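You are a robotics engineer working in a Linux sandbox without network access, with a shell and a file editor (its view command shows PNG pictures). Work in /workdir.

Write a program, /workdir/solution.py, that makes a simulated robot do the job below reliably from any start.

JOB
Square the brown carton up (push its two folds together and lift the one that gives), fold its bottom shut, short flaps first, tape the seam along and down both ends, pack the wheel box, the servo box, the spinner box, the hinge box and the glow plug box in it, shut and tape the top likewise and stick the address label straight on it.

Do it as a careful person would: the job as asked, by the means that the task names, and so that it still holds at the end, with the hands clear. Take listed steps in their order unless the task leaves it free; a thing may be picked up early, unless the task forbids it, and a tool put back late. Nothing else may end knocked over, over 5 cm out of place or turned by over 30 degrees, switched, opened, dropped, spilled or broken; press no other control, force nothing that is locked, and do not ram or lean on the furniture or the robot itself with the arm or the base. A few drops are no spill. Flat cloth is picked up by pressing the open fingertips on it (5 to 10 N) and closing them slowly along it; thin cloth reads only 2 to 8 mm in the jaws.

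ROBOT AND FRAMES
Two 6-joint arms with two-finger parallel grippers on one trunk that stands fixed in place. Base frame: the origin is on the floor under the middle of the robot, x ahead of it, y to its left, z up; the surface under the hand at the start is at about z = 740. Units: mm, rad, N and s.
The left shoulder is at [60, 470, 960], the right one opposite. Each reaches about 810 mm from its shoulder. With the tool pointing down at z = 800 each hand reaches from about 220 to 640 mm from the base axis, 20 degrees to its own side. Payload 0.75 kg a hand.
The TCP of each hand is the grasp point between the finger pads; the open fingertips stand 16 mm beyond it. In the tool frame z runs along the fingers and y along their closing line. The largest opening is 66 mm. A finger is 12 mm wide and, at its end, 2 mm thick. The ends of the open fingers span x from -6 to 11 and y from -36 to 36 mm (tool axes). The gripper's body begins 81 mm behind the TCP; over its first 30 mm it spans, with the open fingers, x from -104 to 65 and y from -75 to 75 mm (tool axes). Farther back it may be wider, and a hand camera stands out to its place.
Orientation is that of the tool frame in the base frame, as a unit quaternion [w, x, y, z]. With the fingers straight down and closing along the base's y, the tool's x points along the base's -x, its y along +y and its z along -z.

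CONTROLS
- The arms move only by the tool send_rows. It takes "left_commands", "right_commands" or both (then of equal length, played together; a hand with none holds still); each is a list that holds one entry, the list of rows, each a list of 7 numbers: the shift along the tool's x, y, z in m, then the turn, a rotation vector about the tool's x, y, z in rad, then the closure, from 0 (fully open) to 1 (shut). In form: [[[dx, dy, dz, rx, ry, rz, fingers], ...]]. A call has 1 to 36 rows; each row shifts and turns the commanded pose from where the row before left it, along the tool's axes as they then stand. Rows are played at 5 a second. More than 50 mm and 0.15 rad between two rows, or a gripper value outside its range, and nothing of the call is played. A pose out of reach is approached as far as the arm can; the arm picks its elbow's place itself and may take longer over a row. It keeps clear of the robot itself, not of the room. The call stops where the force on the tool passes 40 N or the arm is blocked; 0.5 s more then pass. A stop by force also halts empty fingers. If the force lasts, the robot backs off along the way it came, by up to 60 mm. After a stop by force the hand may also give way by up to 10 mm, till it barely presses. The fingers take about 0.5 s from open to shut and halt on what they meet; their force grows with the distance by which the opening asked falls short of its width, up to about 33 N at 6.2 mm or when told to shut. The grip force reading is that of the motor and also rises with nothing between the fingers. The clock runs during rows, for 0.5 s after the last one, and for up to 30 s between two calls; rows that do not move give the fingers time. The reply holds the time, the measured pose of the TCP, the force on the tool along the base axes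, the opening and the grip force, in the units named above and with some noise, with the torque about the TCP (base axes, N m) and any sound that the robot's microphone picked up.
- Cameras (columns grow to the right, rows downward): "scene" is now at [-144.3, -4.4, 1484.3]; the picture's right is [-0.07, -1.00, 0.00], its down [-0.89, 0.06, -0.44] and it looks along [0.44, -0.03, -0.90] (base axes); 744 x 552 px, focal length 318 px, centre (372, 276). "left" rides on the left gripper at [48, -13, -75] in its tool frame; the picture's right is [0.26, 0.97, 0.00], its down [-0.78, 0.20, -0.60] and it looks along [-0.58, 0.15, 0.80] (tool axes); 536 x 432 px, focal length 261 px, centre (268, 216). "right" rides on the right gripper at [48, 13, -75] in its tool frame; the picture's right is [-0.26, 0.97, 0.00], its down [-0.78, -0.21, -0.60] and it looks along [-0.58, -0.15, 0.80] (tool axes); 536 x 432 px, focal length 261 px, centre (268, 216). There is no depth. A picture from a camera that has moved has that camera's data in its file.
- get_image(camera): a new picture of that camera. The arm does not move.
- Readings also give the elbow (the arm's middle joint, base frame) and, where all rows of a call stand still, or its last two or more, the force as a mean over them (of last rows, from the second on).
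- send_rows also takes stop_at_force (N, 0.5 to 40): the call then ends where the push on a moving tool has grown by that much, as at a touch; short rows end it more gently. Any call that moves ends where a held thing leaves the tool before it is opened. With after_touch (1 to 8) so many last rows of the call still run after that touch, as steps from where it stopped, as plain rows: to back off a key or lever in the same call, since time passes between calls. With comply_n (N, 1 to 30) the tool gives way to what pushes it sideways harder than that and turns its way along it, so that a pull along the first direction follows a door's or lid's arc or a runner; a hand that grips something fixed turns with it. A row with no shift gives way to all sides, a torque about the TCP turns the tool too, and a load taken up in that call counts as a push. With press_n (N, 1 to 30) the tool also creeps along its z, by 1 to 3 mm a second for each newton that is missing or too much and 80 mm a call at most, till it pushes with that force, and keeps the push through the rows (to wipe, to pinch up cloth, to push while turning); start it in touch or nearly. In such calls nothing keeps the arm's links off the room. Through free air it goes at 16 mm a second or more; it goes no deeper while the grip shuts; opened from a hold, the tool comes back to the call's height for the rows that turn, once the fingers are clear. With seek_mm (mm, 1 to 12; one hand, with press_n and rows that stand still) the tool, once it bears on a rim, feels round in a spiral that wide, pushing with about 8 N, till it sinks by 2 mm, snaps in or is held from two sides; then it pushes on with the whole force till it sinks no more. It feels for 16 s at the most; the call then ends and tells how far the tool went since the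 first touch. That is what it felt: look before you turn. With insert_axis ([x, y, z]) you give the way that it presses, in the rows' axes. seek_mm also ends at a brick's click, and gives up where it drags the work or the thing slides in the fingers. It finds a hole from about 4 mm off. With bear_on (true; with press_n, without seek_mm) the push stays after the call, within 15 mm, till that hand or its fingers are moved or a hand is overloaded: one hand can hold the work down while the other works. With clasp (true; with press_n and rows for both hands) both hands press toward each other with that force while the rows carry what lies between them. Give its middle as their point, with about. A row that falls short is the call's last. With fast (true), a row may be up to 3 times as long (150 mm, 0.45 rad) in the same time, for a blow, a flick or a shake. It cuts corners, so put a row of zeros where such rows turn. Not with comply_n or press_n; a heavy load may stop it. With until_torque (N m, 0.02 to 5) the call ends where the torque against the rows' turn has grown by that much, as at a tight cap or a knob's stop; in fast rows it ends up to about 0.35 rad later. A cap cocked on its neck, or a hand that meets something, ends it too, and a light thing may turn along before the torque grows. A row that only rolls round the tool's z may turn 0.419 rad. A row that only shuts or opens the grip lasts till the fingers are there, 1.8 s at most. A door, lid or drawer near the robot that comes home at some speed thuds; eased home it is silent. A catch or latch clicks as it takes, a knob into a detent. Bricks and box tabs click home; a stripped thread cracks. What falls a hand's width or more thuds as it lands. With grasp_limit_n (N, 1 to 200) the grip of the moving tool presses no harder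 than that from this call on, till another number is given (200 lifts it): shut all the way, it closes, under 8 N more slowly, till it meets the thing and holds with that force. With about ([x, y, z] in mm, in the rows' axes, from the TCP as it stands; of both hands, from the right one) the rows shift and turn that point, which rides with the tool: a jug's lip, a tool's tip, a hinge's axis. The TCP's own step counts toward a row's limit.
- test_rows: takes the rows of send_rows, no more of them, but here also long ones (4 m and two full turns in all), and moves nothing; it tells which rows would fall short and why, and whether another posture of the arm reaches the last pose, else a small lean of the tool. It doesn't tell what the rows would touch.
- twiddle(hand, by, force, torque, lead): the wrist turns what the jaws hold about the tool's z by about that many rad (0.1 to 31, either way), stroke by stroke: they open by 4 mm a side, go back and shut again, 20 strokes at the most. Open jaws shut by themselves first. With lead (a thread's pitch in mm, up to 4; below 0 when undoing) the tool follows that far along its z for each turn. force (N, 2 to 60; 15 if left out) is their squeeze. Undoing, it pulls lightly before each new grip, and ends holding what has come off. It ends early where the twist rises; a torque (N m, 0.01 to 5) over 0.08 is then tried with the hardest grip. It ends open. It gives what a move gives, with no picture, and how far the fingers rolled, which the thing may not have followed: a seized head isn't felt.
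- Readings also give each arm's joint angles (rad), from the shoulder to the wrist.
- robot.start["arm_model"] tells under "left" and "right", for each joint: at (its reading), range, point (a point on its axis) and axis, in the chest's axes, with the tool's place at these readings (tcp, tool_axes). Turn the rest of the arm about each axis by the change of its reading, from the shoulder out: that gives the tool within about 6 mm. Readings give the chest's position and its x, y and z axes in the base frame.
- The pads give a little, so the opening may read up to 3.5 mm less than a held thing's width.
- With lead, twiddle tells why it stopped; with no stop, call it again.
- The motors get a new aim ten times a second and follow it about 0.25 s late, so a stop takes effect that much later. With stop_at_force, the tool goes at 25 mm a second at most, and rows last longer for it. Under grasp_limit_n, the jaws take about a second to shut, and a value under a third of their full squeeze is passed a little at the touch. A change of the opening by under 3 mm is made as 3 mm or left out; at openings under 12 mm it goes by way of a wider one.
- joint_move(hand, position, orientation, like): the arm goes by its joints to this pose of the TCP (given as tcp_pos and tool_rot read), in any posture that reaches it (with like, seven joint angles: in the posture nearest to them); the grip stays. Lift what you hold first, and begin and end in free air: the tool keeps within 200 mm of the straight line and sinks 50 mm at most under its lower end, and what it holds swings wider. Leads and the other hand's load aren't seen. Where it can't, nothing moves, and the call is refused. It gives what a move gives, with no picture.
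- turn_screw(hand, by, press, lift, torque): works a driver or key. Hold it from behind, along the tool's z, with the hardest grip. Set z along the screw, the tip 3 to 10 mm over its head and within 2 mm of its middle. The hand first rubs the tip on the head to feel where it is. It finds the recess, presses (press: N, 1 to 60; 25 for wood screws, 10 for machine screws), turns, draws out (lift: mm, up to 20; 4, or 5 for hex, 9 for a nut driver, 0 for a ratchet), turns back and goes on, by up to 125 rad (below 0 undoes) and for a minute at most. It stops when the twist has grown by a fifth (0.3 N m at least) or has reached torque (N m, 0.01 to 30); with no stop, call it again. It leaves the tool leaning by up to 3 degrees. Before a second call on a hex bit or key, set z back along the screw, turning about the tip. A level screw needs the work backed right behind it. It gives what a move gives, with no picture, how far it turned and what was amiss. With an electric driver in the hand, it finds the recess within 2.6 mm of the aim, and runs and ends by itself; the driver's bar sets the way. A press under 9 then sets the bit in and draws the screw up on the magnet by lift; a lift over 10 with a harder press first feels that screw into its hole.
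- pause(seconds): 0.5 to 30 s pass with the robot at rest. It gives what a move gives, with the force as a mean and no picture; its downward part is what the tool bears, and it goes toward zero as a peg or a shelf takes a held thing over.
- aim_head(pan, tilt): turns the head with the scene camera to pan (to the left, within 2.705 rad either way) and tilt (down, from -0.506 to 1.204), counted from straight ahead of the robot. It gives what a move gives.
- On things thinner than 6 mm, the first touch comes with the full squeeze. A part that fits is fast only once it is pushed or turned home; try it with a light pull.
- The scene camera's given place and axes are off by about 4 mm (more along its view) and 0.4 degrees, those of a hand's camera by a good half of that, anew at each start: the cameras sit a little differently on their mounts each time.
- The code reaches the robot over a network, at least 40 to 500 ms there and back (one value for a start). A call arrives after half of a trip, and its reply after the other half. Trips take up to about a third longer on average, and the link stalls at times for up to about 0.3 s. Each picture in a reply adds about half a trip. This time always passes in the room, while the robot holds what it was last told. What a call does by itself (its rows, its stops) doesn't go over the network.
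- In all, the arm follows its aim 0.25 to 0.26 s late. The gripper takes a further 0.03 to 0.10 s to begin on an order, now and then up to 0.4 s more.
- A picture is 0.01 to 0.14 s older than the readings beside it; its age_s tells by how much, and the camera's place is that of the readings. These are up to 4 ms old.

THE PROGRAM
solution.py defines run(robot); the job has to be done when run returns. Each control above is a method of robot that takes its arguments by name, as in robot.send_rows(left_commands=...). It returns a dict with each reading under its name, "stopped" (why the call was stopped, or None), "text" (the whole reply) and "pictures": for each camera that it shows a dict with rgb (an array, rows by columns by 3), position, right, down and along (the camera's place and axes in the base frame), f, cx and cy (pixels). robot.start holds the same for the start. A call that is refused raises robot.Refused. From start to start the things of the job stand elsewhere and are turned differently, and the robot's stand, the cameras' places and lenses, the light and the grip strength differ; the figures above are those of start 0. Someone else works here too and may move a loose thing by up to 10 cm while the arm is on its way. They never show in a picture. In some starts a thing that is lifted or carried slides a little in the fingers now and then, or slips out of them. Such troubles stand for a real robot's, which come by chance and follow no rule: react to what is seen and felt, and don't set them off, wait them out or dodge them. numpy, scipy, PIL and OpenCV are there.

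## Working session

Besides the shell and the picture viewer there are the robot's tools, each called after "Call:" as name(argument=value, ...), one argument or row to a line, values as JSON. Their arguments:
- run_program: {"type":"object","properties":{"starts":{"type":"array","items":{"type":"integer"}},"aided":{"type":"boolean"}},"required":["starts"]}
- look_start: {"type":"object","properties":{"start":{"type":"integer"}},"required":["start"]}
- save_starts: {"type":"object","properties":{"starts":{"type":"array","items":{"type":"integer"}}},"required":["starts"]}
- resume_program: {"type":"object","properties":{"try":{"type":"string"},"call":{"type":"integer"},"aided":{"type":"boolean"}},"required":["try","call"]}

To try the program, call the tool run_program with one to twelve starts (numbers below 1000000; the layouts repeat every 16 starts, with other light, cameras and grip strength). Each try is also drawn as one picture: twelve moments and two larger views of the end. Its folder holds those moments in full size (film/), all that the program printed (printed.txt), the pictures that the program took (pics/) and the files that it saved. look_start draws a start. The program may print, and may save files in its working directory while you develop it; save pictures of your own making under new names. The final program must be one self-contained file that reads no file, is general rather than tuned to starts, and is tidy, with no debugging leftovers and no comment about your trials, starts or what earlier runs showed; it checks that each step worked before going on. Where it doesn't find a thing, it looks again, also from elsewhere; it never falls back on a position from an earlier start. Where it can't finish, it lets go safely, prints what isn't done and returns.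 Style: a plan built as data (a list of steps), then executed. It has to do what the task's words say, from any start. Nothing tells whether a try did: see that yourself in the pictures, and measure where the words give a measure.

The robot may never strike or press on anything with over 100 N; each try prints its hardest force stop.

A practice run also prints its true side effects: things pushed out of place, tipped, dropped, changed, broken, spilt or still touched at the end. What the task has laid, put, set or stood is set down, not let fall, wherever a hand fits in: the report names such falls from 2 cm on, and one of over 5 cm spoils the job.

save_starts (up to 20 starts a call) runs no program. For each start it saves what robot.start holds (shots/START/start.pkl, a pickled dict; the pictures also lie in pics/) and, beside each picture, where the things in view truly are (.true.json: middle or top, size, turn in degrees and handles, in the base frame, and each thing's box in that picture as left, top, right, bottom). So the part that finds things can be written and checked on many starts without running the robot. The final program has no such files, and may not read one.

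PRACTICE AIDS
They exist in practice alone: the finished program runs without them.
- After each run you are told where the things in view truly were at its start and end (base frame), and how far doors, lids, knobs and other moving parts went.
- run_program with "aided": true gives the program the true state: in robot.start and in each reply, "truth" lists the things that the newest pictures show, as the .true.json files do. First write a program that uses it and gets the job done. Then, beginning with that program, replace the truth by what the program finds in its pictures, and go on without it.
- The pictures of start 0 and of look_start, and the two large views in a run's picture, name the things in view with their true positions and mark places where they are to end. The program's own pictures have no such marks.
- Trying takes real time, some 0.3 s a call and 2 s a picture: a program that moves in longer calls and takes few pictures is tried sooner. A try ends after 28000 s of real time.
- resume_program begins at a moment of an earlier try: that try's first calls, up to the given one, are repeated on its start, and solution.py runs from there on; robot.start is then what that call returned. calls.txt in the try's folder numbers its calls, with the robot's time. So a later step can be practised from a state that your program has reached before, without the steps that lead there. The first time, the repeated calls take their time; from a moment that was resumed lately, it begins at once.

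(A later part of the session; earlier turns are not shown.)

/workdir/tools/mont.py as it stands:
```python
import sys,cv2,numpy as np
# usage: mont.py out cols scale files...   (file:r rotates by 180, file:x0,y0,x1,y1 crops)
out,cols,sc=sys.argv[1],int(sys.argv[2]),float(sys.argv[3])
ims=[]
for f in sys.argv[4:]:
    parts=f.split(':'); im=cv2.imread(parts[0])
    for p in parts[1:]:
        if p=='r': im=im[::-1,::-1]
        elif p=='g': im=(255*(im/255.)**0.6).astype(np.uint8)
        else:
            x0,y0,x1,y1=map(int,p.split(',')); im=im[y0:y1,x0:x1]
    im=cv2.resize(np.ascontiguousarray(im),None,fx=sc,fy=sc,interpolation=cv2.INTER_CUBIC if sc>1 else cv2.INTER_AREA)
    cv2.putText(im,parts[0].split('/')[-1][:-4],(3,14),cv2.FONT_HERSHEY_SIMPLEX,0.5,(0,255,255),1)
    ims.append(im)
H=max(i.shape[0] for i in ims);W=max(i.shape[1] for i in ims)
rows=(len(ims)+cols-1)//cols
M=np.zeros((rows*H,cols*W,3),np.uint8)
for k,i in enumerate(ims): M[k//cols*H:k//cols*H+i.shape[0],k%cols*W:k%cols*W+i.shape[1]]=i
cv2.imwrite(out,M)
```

Call:
resume_program(
  try="119_start165",
  call=73,
  aided=true,
)

```text
start 165: the program ran to its end; ended at 162 s after 5 calls; force stops 0; side effects: sc carton right is still touched; sc carton back is still touched; sc carton left is still touched; picture: runs/121_start165/film.png
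truly, at the start (base frame, mm): brown carton middle [363.0, -101.0, 742.0], turned -84.0 degrees; wheel box middle [461.0, 102.0, 753.0], turned -90.0 degrees; brown carton inside top [318.0, -105.0, 818.0], turned -84.0 degrees; servo box middle [334.0, 187.0, 755.0], turned 63.0 degrees; spinner box middle [586.0, 213.0, 760.0], turned 110.0 degrees; hinge box middle [451.0, 233.0, 750.0], turned 142.0 degrees; glow plug box middle [338.0, 284.0, 751.0], turned 50.0 degrees; address label middle [497.0, -424.0, 815.0], turned -90.0 degrees; brown carton back wall middle [378.0, -250.0, 751.0], turned to 178.0 degrees (shut 90.0, open 0.0); brown carton back top flap middle [467.0, -240.0, 751.0], turned to 0.0 degrees (shut 90.0, open 0.0); brown carton left wall middle [359.0, -66.0, 748.0], turned to 2.0 degrees (shut 90.0, open 0.0); brown carton back bottom flap middle [290.0, -259.0, 751.0], turned to 0.0 degrees (shut 90.0, open 0.0); brown carton front top flap middle [451.0, -91.0, 742.0], turned to 0.0 degrees (shut 90.0, open 0.0); brown carton left top flap middle [444.0, -57.0, 748.0], turned to 0.0 degrees (shut 90.0, open 0.0); brown carton front bottom flap middle [274.0, -110.0, 742.0], turned to 0.0 degrees (shut 90.0, open 0.0); brown carton left bottom flap middle [275.0, -75.0, 748.0], turned to 0.0 degrees (shut 90.0, open 0.0)
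truly, at the end (base frame, mm): brown carton middle [369.0, -161.0, 787.0], turned -94.0 degrees; wheel box middle [507.0, 329.0, 753.0], turned -66.0 degrees; servo box middle [292.0, 371.0, 755.0], turned 84.0 degrees; spinner box middle [586.0, 213.0, 760.0], turned 110.0 degrees; hinge box middle [451.0, 233.0, 750.0], turned 142.0 degrees; glow plug box middle [338.0, 284.0, 751.0], turned 50.0 degrees; address label middle [497.0, -424.0, 815.0], turned -90.0 degrees; brown carton left wall middle [378.0, -33.0, 903.0], turned to 135.0 degrees (shut 90.0, open 0.0); brown carton left bottom flap middle [293.0, -28.0, 905.0], turned to -0.0 degrees (shut 90.0, open 0.0); brown carton right wall middle [365.0, -236.0, 815.0], turned to 135.0 degrees (shut 90.0, open 0.0); brown carton right bottom flap middle [280.0, -232.0, 817.0], turned to -0.0 degrees (shut 90.0, open 0.0); brown carton back wall middle [374.0, -109.0, 931.0], turned to 45.0 degrees (shut 90.0, open 0.0); brown carton back bottom flap middle [286.0, -104.0, 933.0], turned to 0.0 degrees (shut 90.0, open 0.0); brown carton left top flap middle [463.0, -37.0, 902.0], turned to -0.0 degrees (shut 90.0, open 0.0); brown carton front bottom flap middle [280.0, -156.0, 790.0], turned to 0.6 degrees (shut 90.0, open 0.0); brown carton right top flap middle [450.0, -241.0, 813.0], turned to -0.0 degrees (shut 90.0, open 0.0)
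truly, parts that move: brown carton back wall turns from 90 (shut) to 0 (open) degrees: 178 at the start, 45 to 178 on the way, 45 at the end; brown carton back top flap turns from 90 (shut) to 0 (open) degrees: 0 at the start, 0 to 0 on the way, 0 at the end; brown carton left wall turns from 90 (shut) to 0 (open) degrees: 2 at the start, 2 to 135 on the way, 135 at the end; brown carton back bottom flap turns from 90 (shut) to 0 (open) degrees: 0 at the start, 0 to 0 on the way, 0 at the end; brown carton front top flap turns from 90 (shut) to 0 (open) degrees: 0 at the start, 0 to 1.5 on the way, 1.5 at the end; brown carton left top flap turns from 90 (shut) to 0 (open) degrees: 0 at the start, 0 to 0 on the way, -0 at the end; brown carton front bottom flap turns from 90 (shut) to 0 (open) degrees: 0 at the start, 0 to 0.6 on the way, 0.6 at the end; brown carton left bottom flap turns from 90 (shut) to 0 (open) degrees: 0 at the start, 0 to 0 on the way, -0 at the end
```

```bash
cd /workdir; d=$(ls -d runs/12*_start165 | tail -1); sed 's/  */ /g' $d/out.txt | cut -c1-200; python3 tools/mont.py v/a.png 3 1 $(ls $d/v*s.png | head -1):200,100,560,400 $d/v*l.png $d/v*r.png
```

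```text
 look v027s 60 bbf=0 bw=45 fbf=0 lbf=0 ltf=0 lw=135 rbf=0 rtf=0 rw=135 ton[365.0, -163.0, 786.0] -94.0 22
brown carton [365.0, -163.0, 786.0] None -94.0 22
brown carton left wall [376.0, -30.0, 897.0] 135.0 None None
brown carton left bottom flap [291.0, -27.0, 901.0] 0.0 None None
brown carton right wall [364.0, -237.0, 816.0] 135.0 None None
brown carton right bottom flap [279.0, -234.0, 820.0] -0.0 None None
brown carton back wall [375.0, -105.0, 927.0] 45.0 None None
brown carton back bottom flap [286.0, -102.0, 931.0] 0.0 None None
brown carton left top flap [461.0, -34.0, 892.0] 0.0 None None
brown carton front bottom flap [277.0, -159.0, 790.0] 0.6 None None
brown carton right top flap [448.0, -241.0, 812.0] -0.0 None None
[(array([335.1, -29.6, 896.1]), array([-0.4, 21.5, -3.4])), (array([ 342.7, -208.8, 886.6]), array([ 0.5, -18.5, 1.9]))]
 look v028l 61 
 look v029r 62 
 look v030s 64 bbf=0 bw=45 fbf=0 lbf=0 ltf=0 lw=135 rbf=0 rtf=0 rw=135 ton[368.0, -161.0, 787.0] -94.0 24
brown carton [368.0, -161.0, 787.0] None -94.0 24
brown carton left wall [378.0, -33.0, 903.0] 135.0 None None
brown carton left bottom flap [293.0, -28.0, 905.0] -0.0 None None
brown carton right wall [365.0, -236.0, 815.0] 135.0 None None
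brown carton right bottom flap [280.0, -232.0, 817.0] -0.0 None None
brown carton back wall [374.0, -109.0, 931.0] 45.0 None None
brown carton back bottom flap [286.0, -104.0, 933.0] 0.0 None None
brown carton left top flap [463.0, -37.0, 901.0] -0.0 None None
brown carton front bottom flap [280.0, -156.0, 790.0] 0.6 None None
brown carton right top flap [450.0, -241.0, 813.0] -0.0 None None
[(array([337.2, -31.8, 902.2]), array([ 2.3, 19.1, -1.8])), (array([ 342.4, -210.4, 885.8]), array([ -3. , -21.1, 6.1]))]
```

View /workdir/v/a.png

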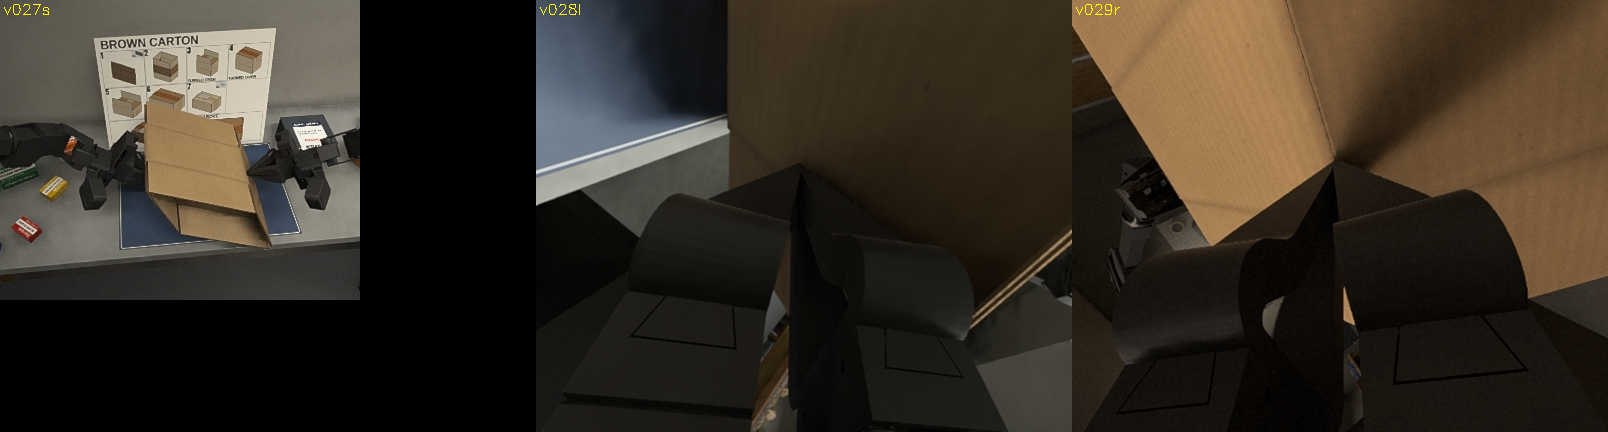

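```bash
cd /workdir; ls; ls src; wc -l src/*; diff -r src /tmp/src_1445 && echo same
```

```text
dev
pics
runs
shots
solution.py
src
start0
tools
v
10_core.py
20_sight.py
30_finders.py
40_cell.py
50_carton.py
60_tape.py
70_boxes.py
80_label.py
90_plan.py
   662 src/10_core.py
   379 src/20_sight.py
   144 src/30_finders.py
   199 src/40_cell.py
   388 src/50_carton.py
   219 src/60_tape.py
   229 src/70_boxes.py
   115 src/80_label.py
    72 src/90_plan.py
  2407 total
same
```

```bash
cd /workdir; cat src/50_carton.py
```

```text
# ---------------------------------------------------------------- squaring the carton up

TIP = vec(2.5, 0, 17)  # the middle of the shut fingertips in the tool frame
PUSH = 30  # the force reading in N at which the folds are pressed together hard enough
CREASE = 8.0  # how high the right fingertip has to push on its fold

# The angle at the left fold, how far the tips press in (inf: by the whole push), the share of the shift aside, speed.
OPENING = [(2, -8, 0, 40), (2, -8, 0, 40), (2, np.inf, 0, 25), (2, np.inf, 0, 25), (17, np.inf, 0, 40),
           (17, np.inf, 0, 40), (25, 9, 0, 80), (35, 5, 0, 80), (45, 3, 0, 80), (60, 2, 0.4, 80), (75, 2, 0.9, 80),
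           (90, 2, 1, 80)]
# Card springs back, so it is then bent on past square by raising the left fold about the bottom right one.
OVERBENDING = [0, 10, 20, 30, 40, 46]
# The way back: the angle, how far up the hands go, how far out, and how far out if the carton is wedged between them.
RELEASING = [(40, 0, 0, 0), (30, 0, 0, 0), (20, 0, 0, 4), (10, 0, 0, 9), (2, -4, 3, 15), (0, 6, 20, 26),
             (0, 46, 50, 50)]


def opening_keys(carton):
    start = deg(carton.corner)
    return OPENING if start < 8 else [(start, -8, 0, 40), (start, 6, 0, 30)] + [k for k in OPENING if k[0] > start + 5]


@motion(BOTH, 0, shared=choices(offset=(0, -18, 18, -34, 34)), facing=(1, -1), skew=(0, -15, 15))
def push_on_the_folds(cell, arm, offset, skew, facing, level=0, deepest=12, wedged=1):
    """The shut hands feel for the bench beside the folds, push the folds together, raise the right one and bend the
    carton on. The level corrects a hand's height; deepest is how far the tips press in."""
    carton = cell.carton
    frame = carton.base @ pose((0, (WIDTH * np.cos(carton.corner) - LENGTH) / 2, 0))
    shift = np.clip(apply(frame, LENGTH / 2 * Y)[1] - max(-85, cell.mat[1, 3] - 70), -50, 110)

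    def tip(left, right):
        y, z, tilt = left if arm is cell.left else right
        along = rot_z(rad(skew)) @ vec(0, arm.sign * np.sin(rad(tilt)), -np.cos(rad(tilt)))
        return frame @ tool_at(vec(offset, y, z + level), tool_axes(along, x=facing * heading(rad(skew))),
                               TIP + 2 * arm.sign * facing * Y)

    def opened(angle, press, share):
        press = min(press, deepest)
        fold = vec(-share * shift - WIDTH * np.cos(rad(angle)), CARD + WIDTH * np.sin(rad(angle)))
        push = press * unit(vec(LENGTH - share * shift, CARD) - fold) + (0, 2 * (angle < 20))
        return tip((LENGTH - share * shift - press, np.interp(angle, (17, 30, 45), (3.2, 6, 11)),
                    np.interp(angle, (60, 90), (31, 43))), (*(fold + push), np.interp(angle, (45, 90), (40, 55))))

    def bent(angle, up=0, least=0, most=0):
        out = least + wedged * (most - least)
        return tip((LENGTH * np.cos(rad(angle)) + 1.5 + out - shift, LENGTH * np.sin(rad(angle)) + 17.5 + up,
                    np.interp(angle, (0, 20), (45, 60))), (-1.5 - out - shift, WIDTH + 4.5 + 0.6 * up, 60))

    side, rise = -WIDTH * np.cos(carton.corner) - 12, WIDTH * np.sin(carton.corner)
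    rise *= carton.corner > rad(8)
    heights = [(60, 60 + rise), (8, 8), (-8, -6), (12, 34 + rise), (9, 18 + rise)]
    run = [tip((LENGTH + 12, left, 31), (side, right, 40)) for left, right in heights]
    run += [opened(*key[:3]) for key in opening_keys(carton)]
    return run + [bent(angle) for angle in OVERBENDING] + [bent(*key) for key in RELEASING]


def square_up(cell):
    """The carton gives only if it is pushed firmly and at the height of its creases, to a millimetre or two."""
    def revise(arm, **changes):
        option = {**ways[arm].option, **changes}
        ways[arm] = ways[arm]._replace(option=option, run=push_on_the_folds.make(cell, arm, **option))

    def excess():
        return gap(left.at, right.at)[0] - gap(left.goal, right.goal)[0]

    def raise_right(by):
        revise(right, level=ways[right].option['level'] + by)

    def play(first, last, dwell=0):
        cell.move(legs(ways, first, last), speeds[first:last], dwell=dwell)
        return last

    def height(arm):
        return apply(arm.at, TIP + 2 * arm.sign * ways[arm].option['facing'] * Y)[2] - BENCH

    if cell.attempt:
        make_room(cell)
    (left, right), ways = cell.arms, cell.approach(push_on_the_folds)
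    speeds = [80, 80, 25, 60, 60] + [key[3] for key in opening_keys(cell.carton)] + [50, 50, 50, 70, 70, 70]
    done = play(1, 3, dwell=2)
    floor = {arm: height(arm) for arm in cell.arms}
    for arm in cell.arms:
        revise(arm, level=np.clip(floor[arm] - 2.2, -10, 8))
    done = play(done, 5, dwell=1)
    raise_right(right.goal[2, 3] - right.at[2, 3])
    if cell.carton.corner < rad(8):
        for _ in range(4):
            done = play(done, 7, dwell=1) - 1
            low = floor[right] + CREASE - height(right)
            if abs(low) < 0.6:
                break
            raise_right(0.8 * low)
        deepest, missing = 0, 12
        while missing > 3 and deepest < 24:
            deepest += missing / 3
            for arm in cell.arms:
                revise(arm, deepest=deepest)
            done = play(done, 8, dwell=1) - 1
            missing = PUSH + 1.5 * cell.attempt - max(norm(left.force), norm(right.force))
            raise_right(np.clip(0.8 * (floor[right] + CREASE - height(right)), -0.5, 2))
        done = play(done, 14)
        if excess() > 26:
            cell.move({arm: way.run[12:4:-1] + [shifted(way.run[k], (-25 if arm is right else 12) * Y) for k in (5, 0)]
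                       for arm, way in ways.items()}, speed=60)
            raise Trouble('the carton does not give')
    play(done, len(speeds))
    cell.wait(16)
    for arm in cell.arms:
        revise(arm, wedged=ramp(excess(), 7, 16))
    middle = np.mean([apply(way.run[-2], TIP) for way in ways.values()], 0)
    middle -= ways[left].option['offset'] * cell.carton.base[:3, 0]
    cell.carton = Carton('lying', (*middle[:2], cell.carton.plan[2]), rad(86))
    cell.move(legs(ways, len(speeds)), speed=85)


def is_squared(cell):
    """The first look lets the left hand find its way out, on which the carton may still lean."""
    likely = [cell.carton.but(corner=corner) for corner in (1.9, 1.5, 1.1, 0.7, 0.35, FLAT)]
    cell.see_carton(*likely)
    cell.park(cell.left)
    return cell.see_carton(*likely).corner > rad(72)


@motion('right', 0, facing=(1, -1), tilt=(0, -12), turn=(0, 90))
def nudge_of_the_flat_carton(cell, _, offset, travel, facing, tilt, turn):
    axes = tool_axes(np.tan(rad(tilt)) * Y - Z, x=facing * heading(rad(turn)))
    edge = -(LENGTH + WIDTH) / 2 - 2 - 7 * bool(turn)
    return [cell.carton.base @ tool_at(vec(offset, edge + y, z), axes, TIP)
            for y, z in ((-12, 70), (-12, 4), (travel, 4), (travel - 10, 70))]


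def nudged(carton, offset, travel):
    """The flat carton after a push on its right edge, some way from the middle."""
    share = travel / (offset ** 2 + 120 ** 2)
    return carton.but(plan=plan_of(carton.base @ pose(120 ** 2 * share * Y, rot_z(offset * share))))


def needed_nudge(cell):
    """The push that gives both hands room at the flat carton's folds, or None if they have it."""
    def cost(nudge):
        supposed = cell.supposing(boxes={}, carton=nudged(cell.carton, **nudge))
        askew = max(0, -supposed.carton.plan[2] - 0.05)
        return supposed.weigh(push_on_the_folds)[0] + nudge['travel'] / 15 + 40 * askew

    if cell.carton.corner > FLAT or cost({'offset': 0, 'travel': 0}) < 22:
        return None
    return min((nudge for _, nudge in choices(offset=(-90, -45, 0), travel=(40, 70, 100))), key=cost)


def nudge_carton(cell, nudge):
    ways = cell.approach(nudge_of_the_flat_carton, **nudge)
    cell.move(legs(ways, 1, 2), speed=80)
    cell.settle(cell.right)
    cell.move(legs(ways, 2), speed=[50, 120])
    cell.carton = nudged(cell.carton, **nudge)
    cell.park()
    cell.see_carton()


# ---------------------------------------------------------------- moving the carton

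@motion('right', 44, tilt=(15, 25, 35), lag=(10, 17), swerve=(20, 10, 30), facing=(1, -1))
def lift_by_the_flap(cell, _, tilt, lag, swerve, facing):
    """The hand pinches the upper flap at the lying carton's mouth and tips it up about its far lower edge.
    It drags that edge to its place once the mouth is above the robot's stand, and before the carton passes over it."""
    carton, place = cell.carton, cell.taping_place
    side = WIDTH / 2 * heading(carton.corner)
    edge, pinch = side + vec(0, CARD, -126), -side + vec(10, -CARD / 2, 110)
    first, last = apply(carton.frame, edge), apply(carton.but(stance='bottom up', plan=place).frame, edge)
    last -= 7 * heading(place[2] - PI / 2)  # the flap bends, and lets the carton run ahead

    def raised(angle, lift):
        share = ramp(angle, 28, 60)
        yaw = rot_z(carton.plan[2] + share * (place[2] - PI / 2 - carton.plan[2]))
        held = tool_at(first + share * (last - first) + lift * Z, yaw @ rot_y(rad(angle)) @ LYING, edge)
        hand = yaw @ rot_y(rad(np.clip(angle, tilt, 90 - lag)))
        return pose(apply(held, pinch), hand @ tool_axes(heading(rad(swerve)), y=facing * Z))

    grasp, end = raised(0, 0), raised(90, 0)
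    return ([shifted(grasp, -50 * grasp[:3, 2]), grasp]
            + [raised(angle, 9 - 6 * ramp(angle, 60, 90)) for angle in range(10, 91, 10)]
            + [end, shifted(end, 30 * Z), shifted(end, 30 * Z - 35 * end[:3, 2])])


def stand_up(cell):
    if cell.carton.stance != 'lying':
        return shift_carton(cell, cell.taping_place)
    arm, ways = cell.right, cell.approach(lift_by_the_flap)
    cell.move(legs(ways, 1, 2), speed=80)
    cell.pinch('flap', {arm: 12}, 11)
    cell.move(legs(ways, 2, -2), speed=[130] * 9 + [50])
    cell.carton = cell.carton.but(stance='bottom up', plan=cell.taping_place, flaps=(0, 0, 0, 0))
    cell.grip({arm: lift_by_the_flap.width})
    cell.move(legs(ways, -2))


def stands_at(cell, place):
    return norm(cell.carton.plan[:2] - place[:2]) < 22 and abs(wrap(cell.carton.plan[2] - place[2])) < rad(9)


def is_stood_up(cell):
    fallen = cell.carton.but(stance='lying', plan=cell.carton.plan - (0, 0, PI / 2))
    cell.see_carton(cell.carton.but(corner=rad(84)), *[fallen] * (cell.carton.stance != 'lying'))
    return cell.carton.stance != 'lying' and stands_at(cell, cell.taping_place)


@motion(BOTH, 40, shared=choices(tilt=(0, 12, 22)), facing=(1, -1), lean=(0, 15, -15, 30, -30))
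def carry_by_the_flaps(cell, arm, place, tilt, facing, lean):
    """Both hands pinch the upright short flaps and slide the carton to a place."""
    def pinch(frame, up=0):
        along = -Z - np.tan(rad(lean)) * Y + np.tan(rad(tilt)) * arm.sign * X
        axes = rot_z(cell.carton.corner - PI / 2) @ tool_axes(along, y=facing * X)
        return frame @ pose((-arm.sign * (LENGTH + CARD) / 2, 0, 108 + up), axes)

    first, last = cell.carton.frame, cell.carton.but(plan=place).frame
    return ([pinch(first, 55), pinch(first)] + [pinch(blend(first, last, k / 4), 4) for k in range(5)]
            + [pinch(last), pinch(last, 55)])


def shift_carton(cell, place):
    ways = cell.approach(carry_by_the_flaps, place=place)
    cell.move(legs(ways, 1, 2), speed=100)
    cell.pinch('flaps', dict.fromkeys(cell.arms, 10), 9)
    cell.move(legs(ways, 2, -1), speed=80)
    cell.carton = cell.carton.but(plan=place)
    cell.grip(dict.fromkeys(cell.arms, 30))
    cell.move(legs(ways, -1))


def bring_to_taping(cell):
    shift_carton(cell, cell.taping_place)


def is_at_taping(cell):
    cell.see_carton()
    return stands_at(cell, cell.taping_place)


# The share of the way, the roll, the height of the grip, the hands' tilt, how far they press, the speed.
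TURNING = [(0, 0, 152, 33, -45, 0), (0, 0, 108, 33, -8, 100), (0, 0, 108, 33, 10, 30), (0, 0, 108, 33, 10, 30),
           (0.1, 0, 170, 25, 10, 100), (0.2, 20, 200, 20, 10, 100), (0.3, 50, 205, 12, 10, 120),
           (0.4, 90, 205, 0, 10, 120), (0.5, 130, 205, -12, 10, 120), (0.7, 160, 200, -22, 10, 120),
           (0.9, 180, 160, -28, 10, 120), (1, 180, 108, -33, 10, 100), (1, 180, 80, -33, 10, 40),
           (1, 180, 80, -33, -12, 30)]
DIAGONAL = np.arctan2(WIDTH / 2 + CARD, LENGTH / 2 + CARD)


@motion(BOTH, FULL_OPENING, shared=choices(direction=(1, -1)), steeper=(0, 6, 12))
def roll_over(cell, arm, direction, steeper):
    """Open fingers take two opposite corners between them, and roll the carton over about that diagonal."""
    first, last = cell.carton.plan - (0, 0, DIAGONAL), cell.packing_place + (0, 0, DIAGONAL)
    out, run = -arm.sign * X, []
    for share, roll, height, tilt, press, _ in TURNING:
        frame = on_bench(*(first + share * (last - first))) @ pose(height * Z, rot_x(direction * rad(roll)))
        axes = tool_axes(-Z * np.tan(rad(tilt + steeper * (share == 0))) - out, x=Z)
        run.append(frame @ tool_at((107.4 - press) * out - arm.sign * 12.4 * Y, axes,
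                                   TIP + np.interp(tilt, (-10, 10), (-8.5, 8.5)) * X))
    return run + [shifted(run[-1], -70 * run[-1][:3, 2])]


def turn_over(cell):
    if cell.carton.stance == 'upright':
        return shift_carton(cell, cell.packing_place)
    cell.move(legs(cell.approach(roll_over), 1), speed=[key[5] for key in TURNING[1:]] + [80])
    cell.carton = Carton('upright', cell.packing_place, PI - cell.carton.corner)


def is_upright(cell):
    unturned = Carton('bottom up', cell.taping_place, flaps=[PI / 2] * 4)
    return cell.see_carton(unturned).stance == 'upright' and stands_at(cell, cell.packing_place)


# ---------------------------------------------------------------- the flaps

SHORT, LONG = [1, 3], [0, 2]

# The flap's angle, the fingertip's distance from its crease and from its middle, the hand's outward tilt and width.
SHORT_FOLD = [(0, 60, 8, 15, 30), (20, 60, 8, 15, 30), (40, 60, 8, 16, 30), (60, 60, 10, 20, 30), (75, 58, 14, 22, 30),
              (90, 56, 18, 22, 22), (110, 55, 25, 17, 14), (130, 55, 25, 13, 14), (145, 55, 25, 8, 14),
              (160, 55, 25, 3, 14), (172, 55, 25, 0, 14)]


def on_flap(out, angle, radius, off=0):
    """A point off a flap's outer face in the carton's frame, given the side it is on and its fold in degrees."""
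    hinge = out * (LENGTH / 2, WIDTH / 2, 0) + (SHORT_HINGE if out[0] else LONG_HINGE) * Z
    c, s = np.cos(rad(angle)), np.sin(rad(angle))
    return hinge + radius * (c * Z - s * out) + (CARD + off) * (c * out + s * Z)


def leading_edge(tilt, angle, facing):
    """The edge of the fingertips that meets a flap which is folded by an angle, with the hand tilted outward."""
    return TIP + 8.5 * facing * np.interp(tilt + angle, (80, 100), (1, -1)) * X


def with_flaps(carton, which, angle):
    flaps = carton.flaps.copy()
    flaps[which] = rad(angle)
    return carton.but(flaps=flaps)


@motion(BOTH, 30, side=(1, -1), lean=(22, 29))
def short_fold(cell, arm, deepest, side, lean):
    """The fingers go astride a short flap and push it with the outer one's pad, for on their slippery ends the open
    carton would shear away. They take it so far down that it springs back no higher than level."""
    out, start = -arm.sign * X, max(0, deg(cell.carton.flaps[SHORT].min()))

    def pad(angle, radius, aside, tilt, width, off=0):
        axes = tool_axes(np.tan(rad(lean)) * side * Y - Z - np.tan(rad(tilt)) * out, x=-side * Y)
        point = on_flap(out, np.clip(angle, start, deepest), radius, off) + aside * side * Y
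        return cell.carton.frame @ tool_at(point, axes, TIP + (8.5, width / 2 * np.sign(axes[:, 1] @ out), 0))

    folding = [pad(*key) for key in SHORT_FOLD]
    astride = pad(*SHORT_FOLD[0], off=11)
    return [shifted(astride, 45 * Z), astride] + folding + folding[-2:4:-1] + [shifted(folding[5], 70 * Z)]


def fold_short_flaps(cell, deepest, hold):
    ways, count = cell.approach(short_fold, deepest=deepest), 2 + len(SHORT_FOLD)
    widths = [short_fold.width] + [key[4] for key in SHORT_FOLD]
    cell.move(legs(ways, 1, count), speed=[90] + [55] * 9 + [40] * 2, widths=dict.fromkeys(ways, widths))
    cell.wait(hold)
    cell.carton = with_flaps(cell.carton, SHORT, 92)
    cell.move(legs(ways, count), speed=90)


def are_folded(cell, pair, least):
    """Whether a pair of flaps is folded by some degrees. If not, the hands may have hidden one from the first look."""
    likely = [cell.carton] + [with_flaps(cell.carton, which, 5) for which in (pair[:1], pair[1:], pair)]
    if cell.see_carton(*likely).flaps[pair].min() < rad(least):
        cell.park()
        cell.see_carton(*likely)
    return cell.carton.flaps[pair].min() >= rad(least)


def short_flaps_are_in(cell, *_):
    return are_folded(cell, SHORT, 55)


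@motion(BOTH, 0, facing=(1, -1), tilt=(3, 10, 18), lean=(0, -10, -20))
def long_fold(cell, arm, facing, tilt, lean):
    """The left arm is the softer one in this direction and has to lead, or the carton would slip from between."""
    def tip(angle, radius, off):
        lead = 15 * np.cos(rad(angle)) * ramp(angle, start, start + 14) * (arm is cell.left and not off)
        return tool_at(on_flap(out, angle, radius, off) - lead * out, axes, leading_edge(tilt, angle, facing))

    out = arm.sign * Y
    start = min(deg(cell.carton.flaps[0 if arm is cell.right else 2]), 30)
    keys = [(start, 100, 30), (start, 62, 20)]
    keys += [(start + share * (60 - start), 60 - 8 * share, 0) for share in (0, 0.25, 0.5, 0.75, 1)]
    keys += [(80, 48, 0), (106, 50, 0), (45, 55, 15), (20, 100, 25)]
    tilt, lean = (40 - tilt, lean) if arm is cell.right else (22 - tilt / 2, 45 + lean)
    axes = tool_axes(-Z - np.tan(rad(tilt)) * out - np.tan(rad(lean)) * X, x=-facing * out)
    return [cell.carton.frame @ tip(*key) for key in keys]


def fold_long_flaps(cell):
    ways = cell.approach(long_fold)
    cell.move(legs(ways, 1, 2), speed=100)
    cell.settle(*cell.arms)
    cell.move(legs(ways, 2, -2), speed=[60] + [50] * 4 + [40] * 2)
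    cell.wait(15)
    cell.carton = with_flaps(cell.carton, LONG, 52)
    cell.move(legs(ways, -2), speed=[80, 120])


def long_flaps_are_in(cell):
    return are_folded(cell, LONG, 40)


@motion(BOTH, 0, lean=(28, 22, 34, 40))
def push_outward(cell, arm, lean):
    out = -arm.sign * Y
    keys = [(0, 115, 22), (0, 58, 22), (0, 58, 4), (20, 58, 3), (40, 58, 2), (60, 58, 0), (80, 58, 0), (95, 58, 0),
            (95, 58, 0), (95, 58, 0), (70, 58, 0), (45, 62, 10), (15, 125, 10)]
    return [cell.carton.frame @ tool_at(
        on_flap(out, -angle, radius, -CARD - off),
        tool_axes(arm.sign * np.tan(rad(lean)) * X - Z - np.interp(angle, (60, 120), (0.16, 0)) * out, x=arm.sign * X),
        TIP) for angle, radius, off in keys]


def spread_long_flaps(cell):
    """Bends the long flaps outward, to make room for a hand in the carton."""
    cell.move(legs(cell.approach(push_outward), 1), speed=[80] * 6 + [40] * 3 + [100] * 3)
    cell.carton = with_flaps(cell.carton, LONG, -50)


def long_flaps_are_out(cell):
    return cell.see_carton(with_flaps(cell.carton, LONG, -10)).flaps[LONG].max() < rad(-36)
```

```bash
cd /workdir; cat dev/x27.py; ls runs | tail -30; cat tools/sq3; cat src/90_plan.py
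```

```text
def experiment(cell,number):
    for a in cell.arms: a.take(cell.robot.start)
    for k in range(2):
        cell.look(); T=cell.robot.truth
        for n,t in T.items():
            if 'brown' in n: log(n,t.get('centre'),t.get('now'),t.get('yaw'),t.get('tilt'))
        log([ (apply(a.at,TIP), a.force) for a in cell.arms])
        if k==0: cell.look(cell.left); cell.look(cell.right); cell.wait(16)
114_start130
115_start140
116_start140
117_start144
117_start145
117_start146
117_start147
117_start148
117_start149
117_start150
117_start151
117_start152
117_start153
117_start154
117_start159
118_start154
119_start155
119_start156
119_start157
119_start158
119_start160
119_start161
119_start162
119_start163
119_start164
119_start165
119_start166
119_start175
120_start165
121_start165
#!/usr/bin/env python3
# squaring: state at the full overbend and after the release
import sys,glob,re
for run in sys.argv[1:]:
  for d in sorted(glob.glob(f'/workdir/runs/{int(run):03d}_start*')):
    t=open(d+'/out.txt').read()
    if '== 3 sq' not in t: continue
    t=t.split('== 3 sq')[1].split('\n== ')[0]; L=t.split('\n'); opt=''
    for i,l in enumerate(L):
        if 'way push_on_the_folds l' in l: opt=re.sub(r"[^-\d,]",'',l.split('{')[1].split('}')[0])
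        m=re.search(r' l\[ *(\d+) +(-?\d+) +(9[12]\d)\] e\[([^\]]*)\] (\S+) F\[([^\]]*)\].* r\[[^\]]*\] e\[([^\]]*)\] (\S+) F\[([^\]]*)\]',l)
        if m:
            f=lambda s:' '.join('%3d'%round(float(x)) for x in s.split())
            nxt=' '.join(L[i+1:i+3]); c=re.search(r'corner (\d+)',' '.join(L[i+1:i+8]))
            print(d.split('/')[-1].replace('_start','/').ljust(8),opt.ljust(11),m[1],'L',f(m[4]),'F',f(m[6]),' R',f(m[7]),'F',f(m[9]),'STOP' if 'stopped' in nxt else '',c and c[1])
# ---------------------------------------------------------------- the plan

Step = namedtuple('Step', 'name act check details needed', defaults=[(), True])
TRIES = 4


def closing(end, deepest, hold):
    return [Step(f'fold the short {end} flaps', fold_short_flaps, short_flaps_are_in, (deepest, hold)),
            Step(f'fold the long {end} flaps', fold_long_flaps, long_flaps_are_in),
            Step(f'take the tape gun for the {end}', take_gun, holds_gun),
            Step(f'tape the {end}', tape_seam, is_taped),
            Step(f'put the tape gun back after the {end}', return_gun, gun_is_back, needed=False),
            Step(f"make sure of the {end} tape's hidden end", mend_tape, hidden_end_is_taped)]


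PLAN = [Step('survey the bench', survey, lambda cell: cell.head_errors.any()),
        Step('find the things', find_things, lambda cell: cell.doubtful is not None),
        Step('make room for the carton', make_room, has_room),
        Step('square the carton up', square_up, is_squared),
        Step('stand it bottom up', stand_up, is_stood_up),
        *closing('bottom', 172, 6),
        Step('turn the carton over', turn_over, is_upright),
        Step('spread its long flaps', spread_long_flaps, long_flaps_are_out),
        *(Step(f'pack the {name}', pack, is_packed, (name,)) for name in SLOTS),
        Step('bring the carton back for taping', bring_to_taping, is_at_taping),
        *closing('top', 155, 20),
        Step('take the label', take_label, holds_label),
        Step('stick it on', stick_label, label_is_on),
        Step('take the hands clear', Cell.park, Cell.hands_are_clear)]


def carry_out(cell, step):
    """Does a step and checks it, a few times if need be. Returns what was amiss in the end, or None."""
    for cell.attempt in range(TRIES):
        amiss = 'it has not worked'
        try:
            try:
                step.act(cell, *step.details)
            except Trouble as trouble:
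                amiss = str(trouble)
                if isinstance(trouble, Mishap):
                    cell.retrace()
                elif isinstance(trouble, Slip):
                    cell.withdraw()
            if step.check(cell, *step.details):
                return None
        except Trouble as trouble:
            amiss = str(trouble)
    return amiss


def let_go(cell):
    """Puts back what the hands hold and takes them clear, as far as that can be done."""
    for arm in cell.arms:
        try:
            if arm.held:
                cell.put_back(arm)
            cell.park(arm)
        except Trouble as trouble:
            print(f'The {arm.side} hand could not be taken clear: {trouble}.')


def run(robot):
    cell = Cell(robot)
    for number, step in enumerate(PLAN):
        amiss = carry_out(cell, step)
        if amiss:
            let_go(cell)
            print(f'Could not {step.name}: {amiss}.')
        if amiss and (step.needed or any(arm.held for arm in cell.arms)):
            print('Not done:', '; '.join(step.name for step in PLAN[number:]))
            return
```

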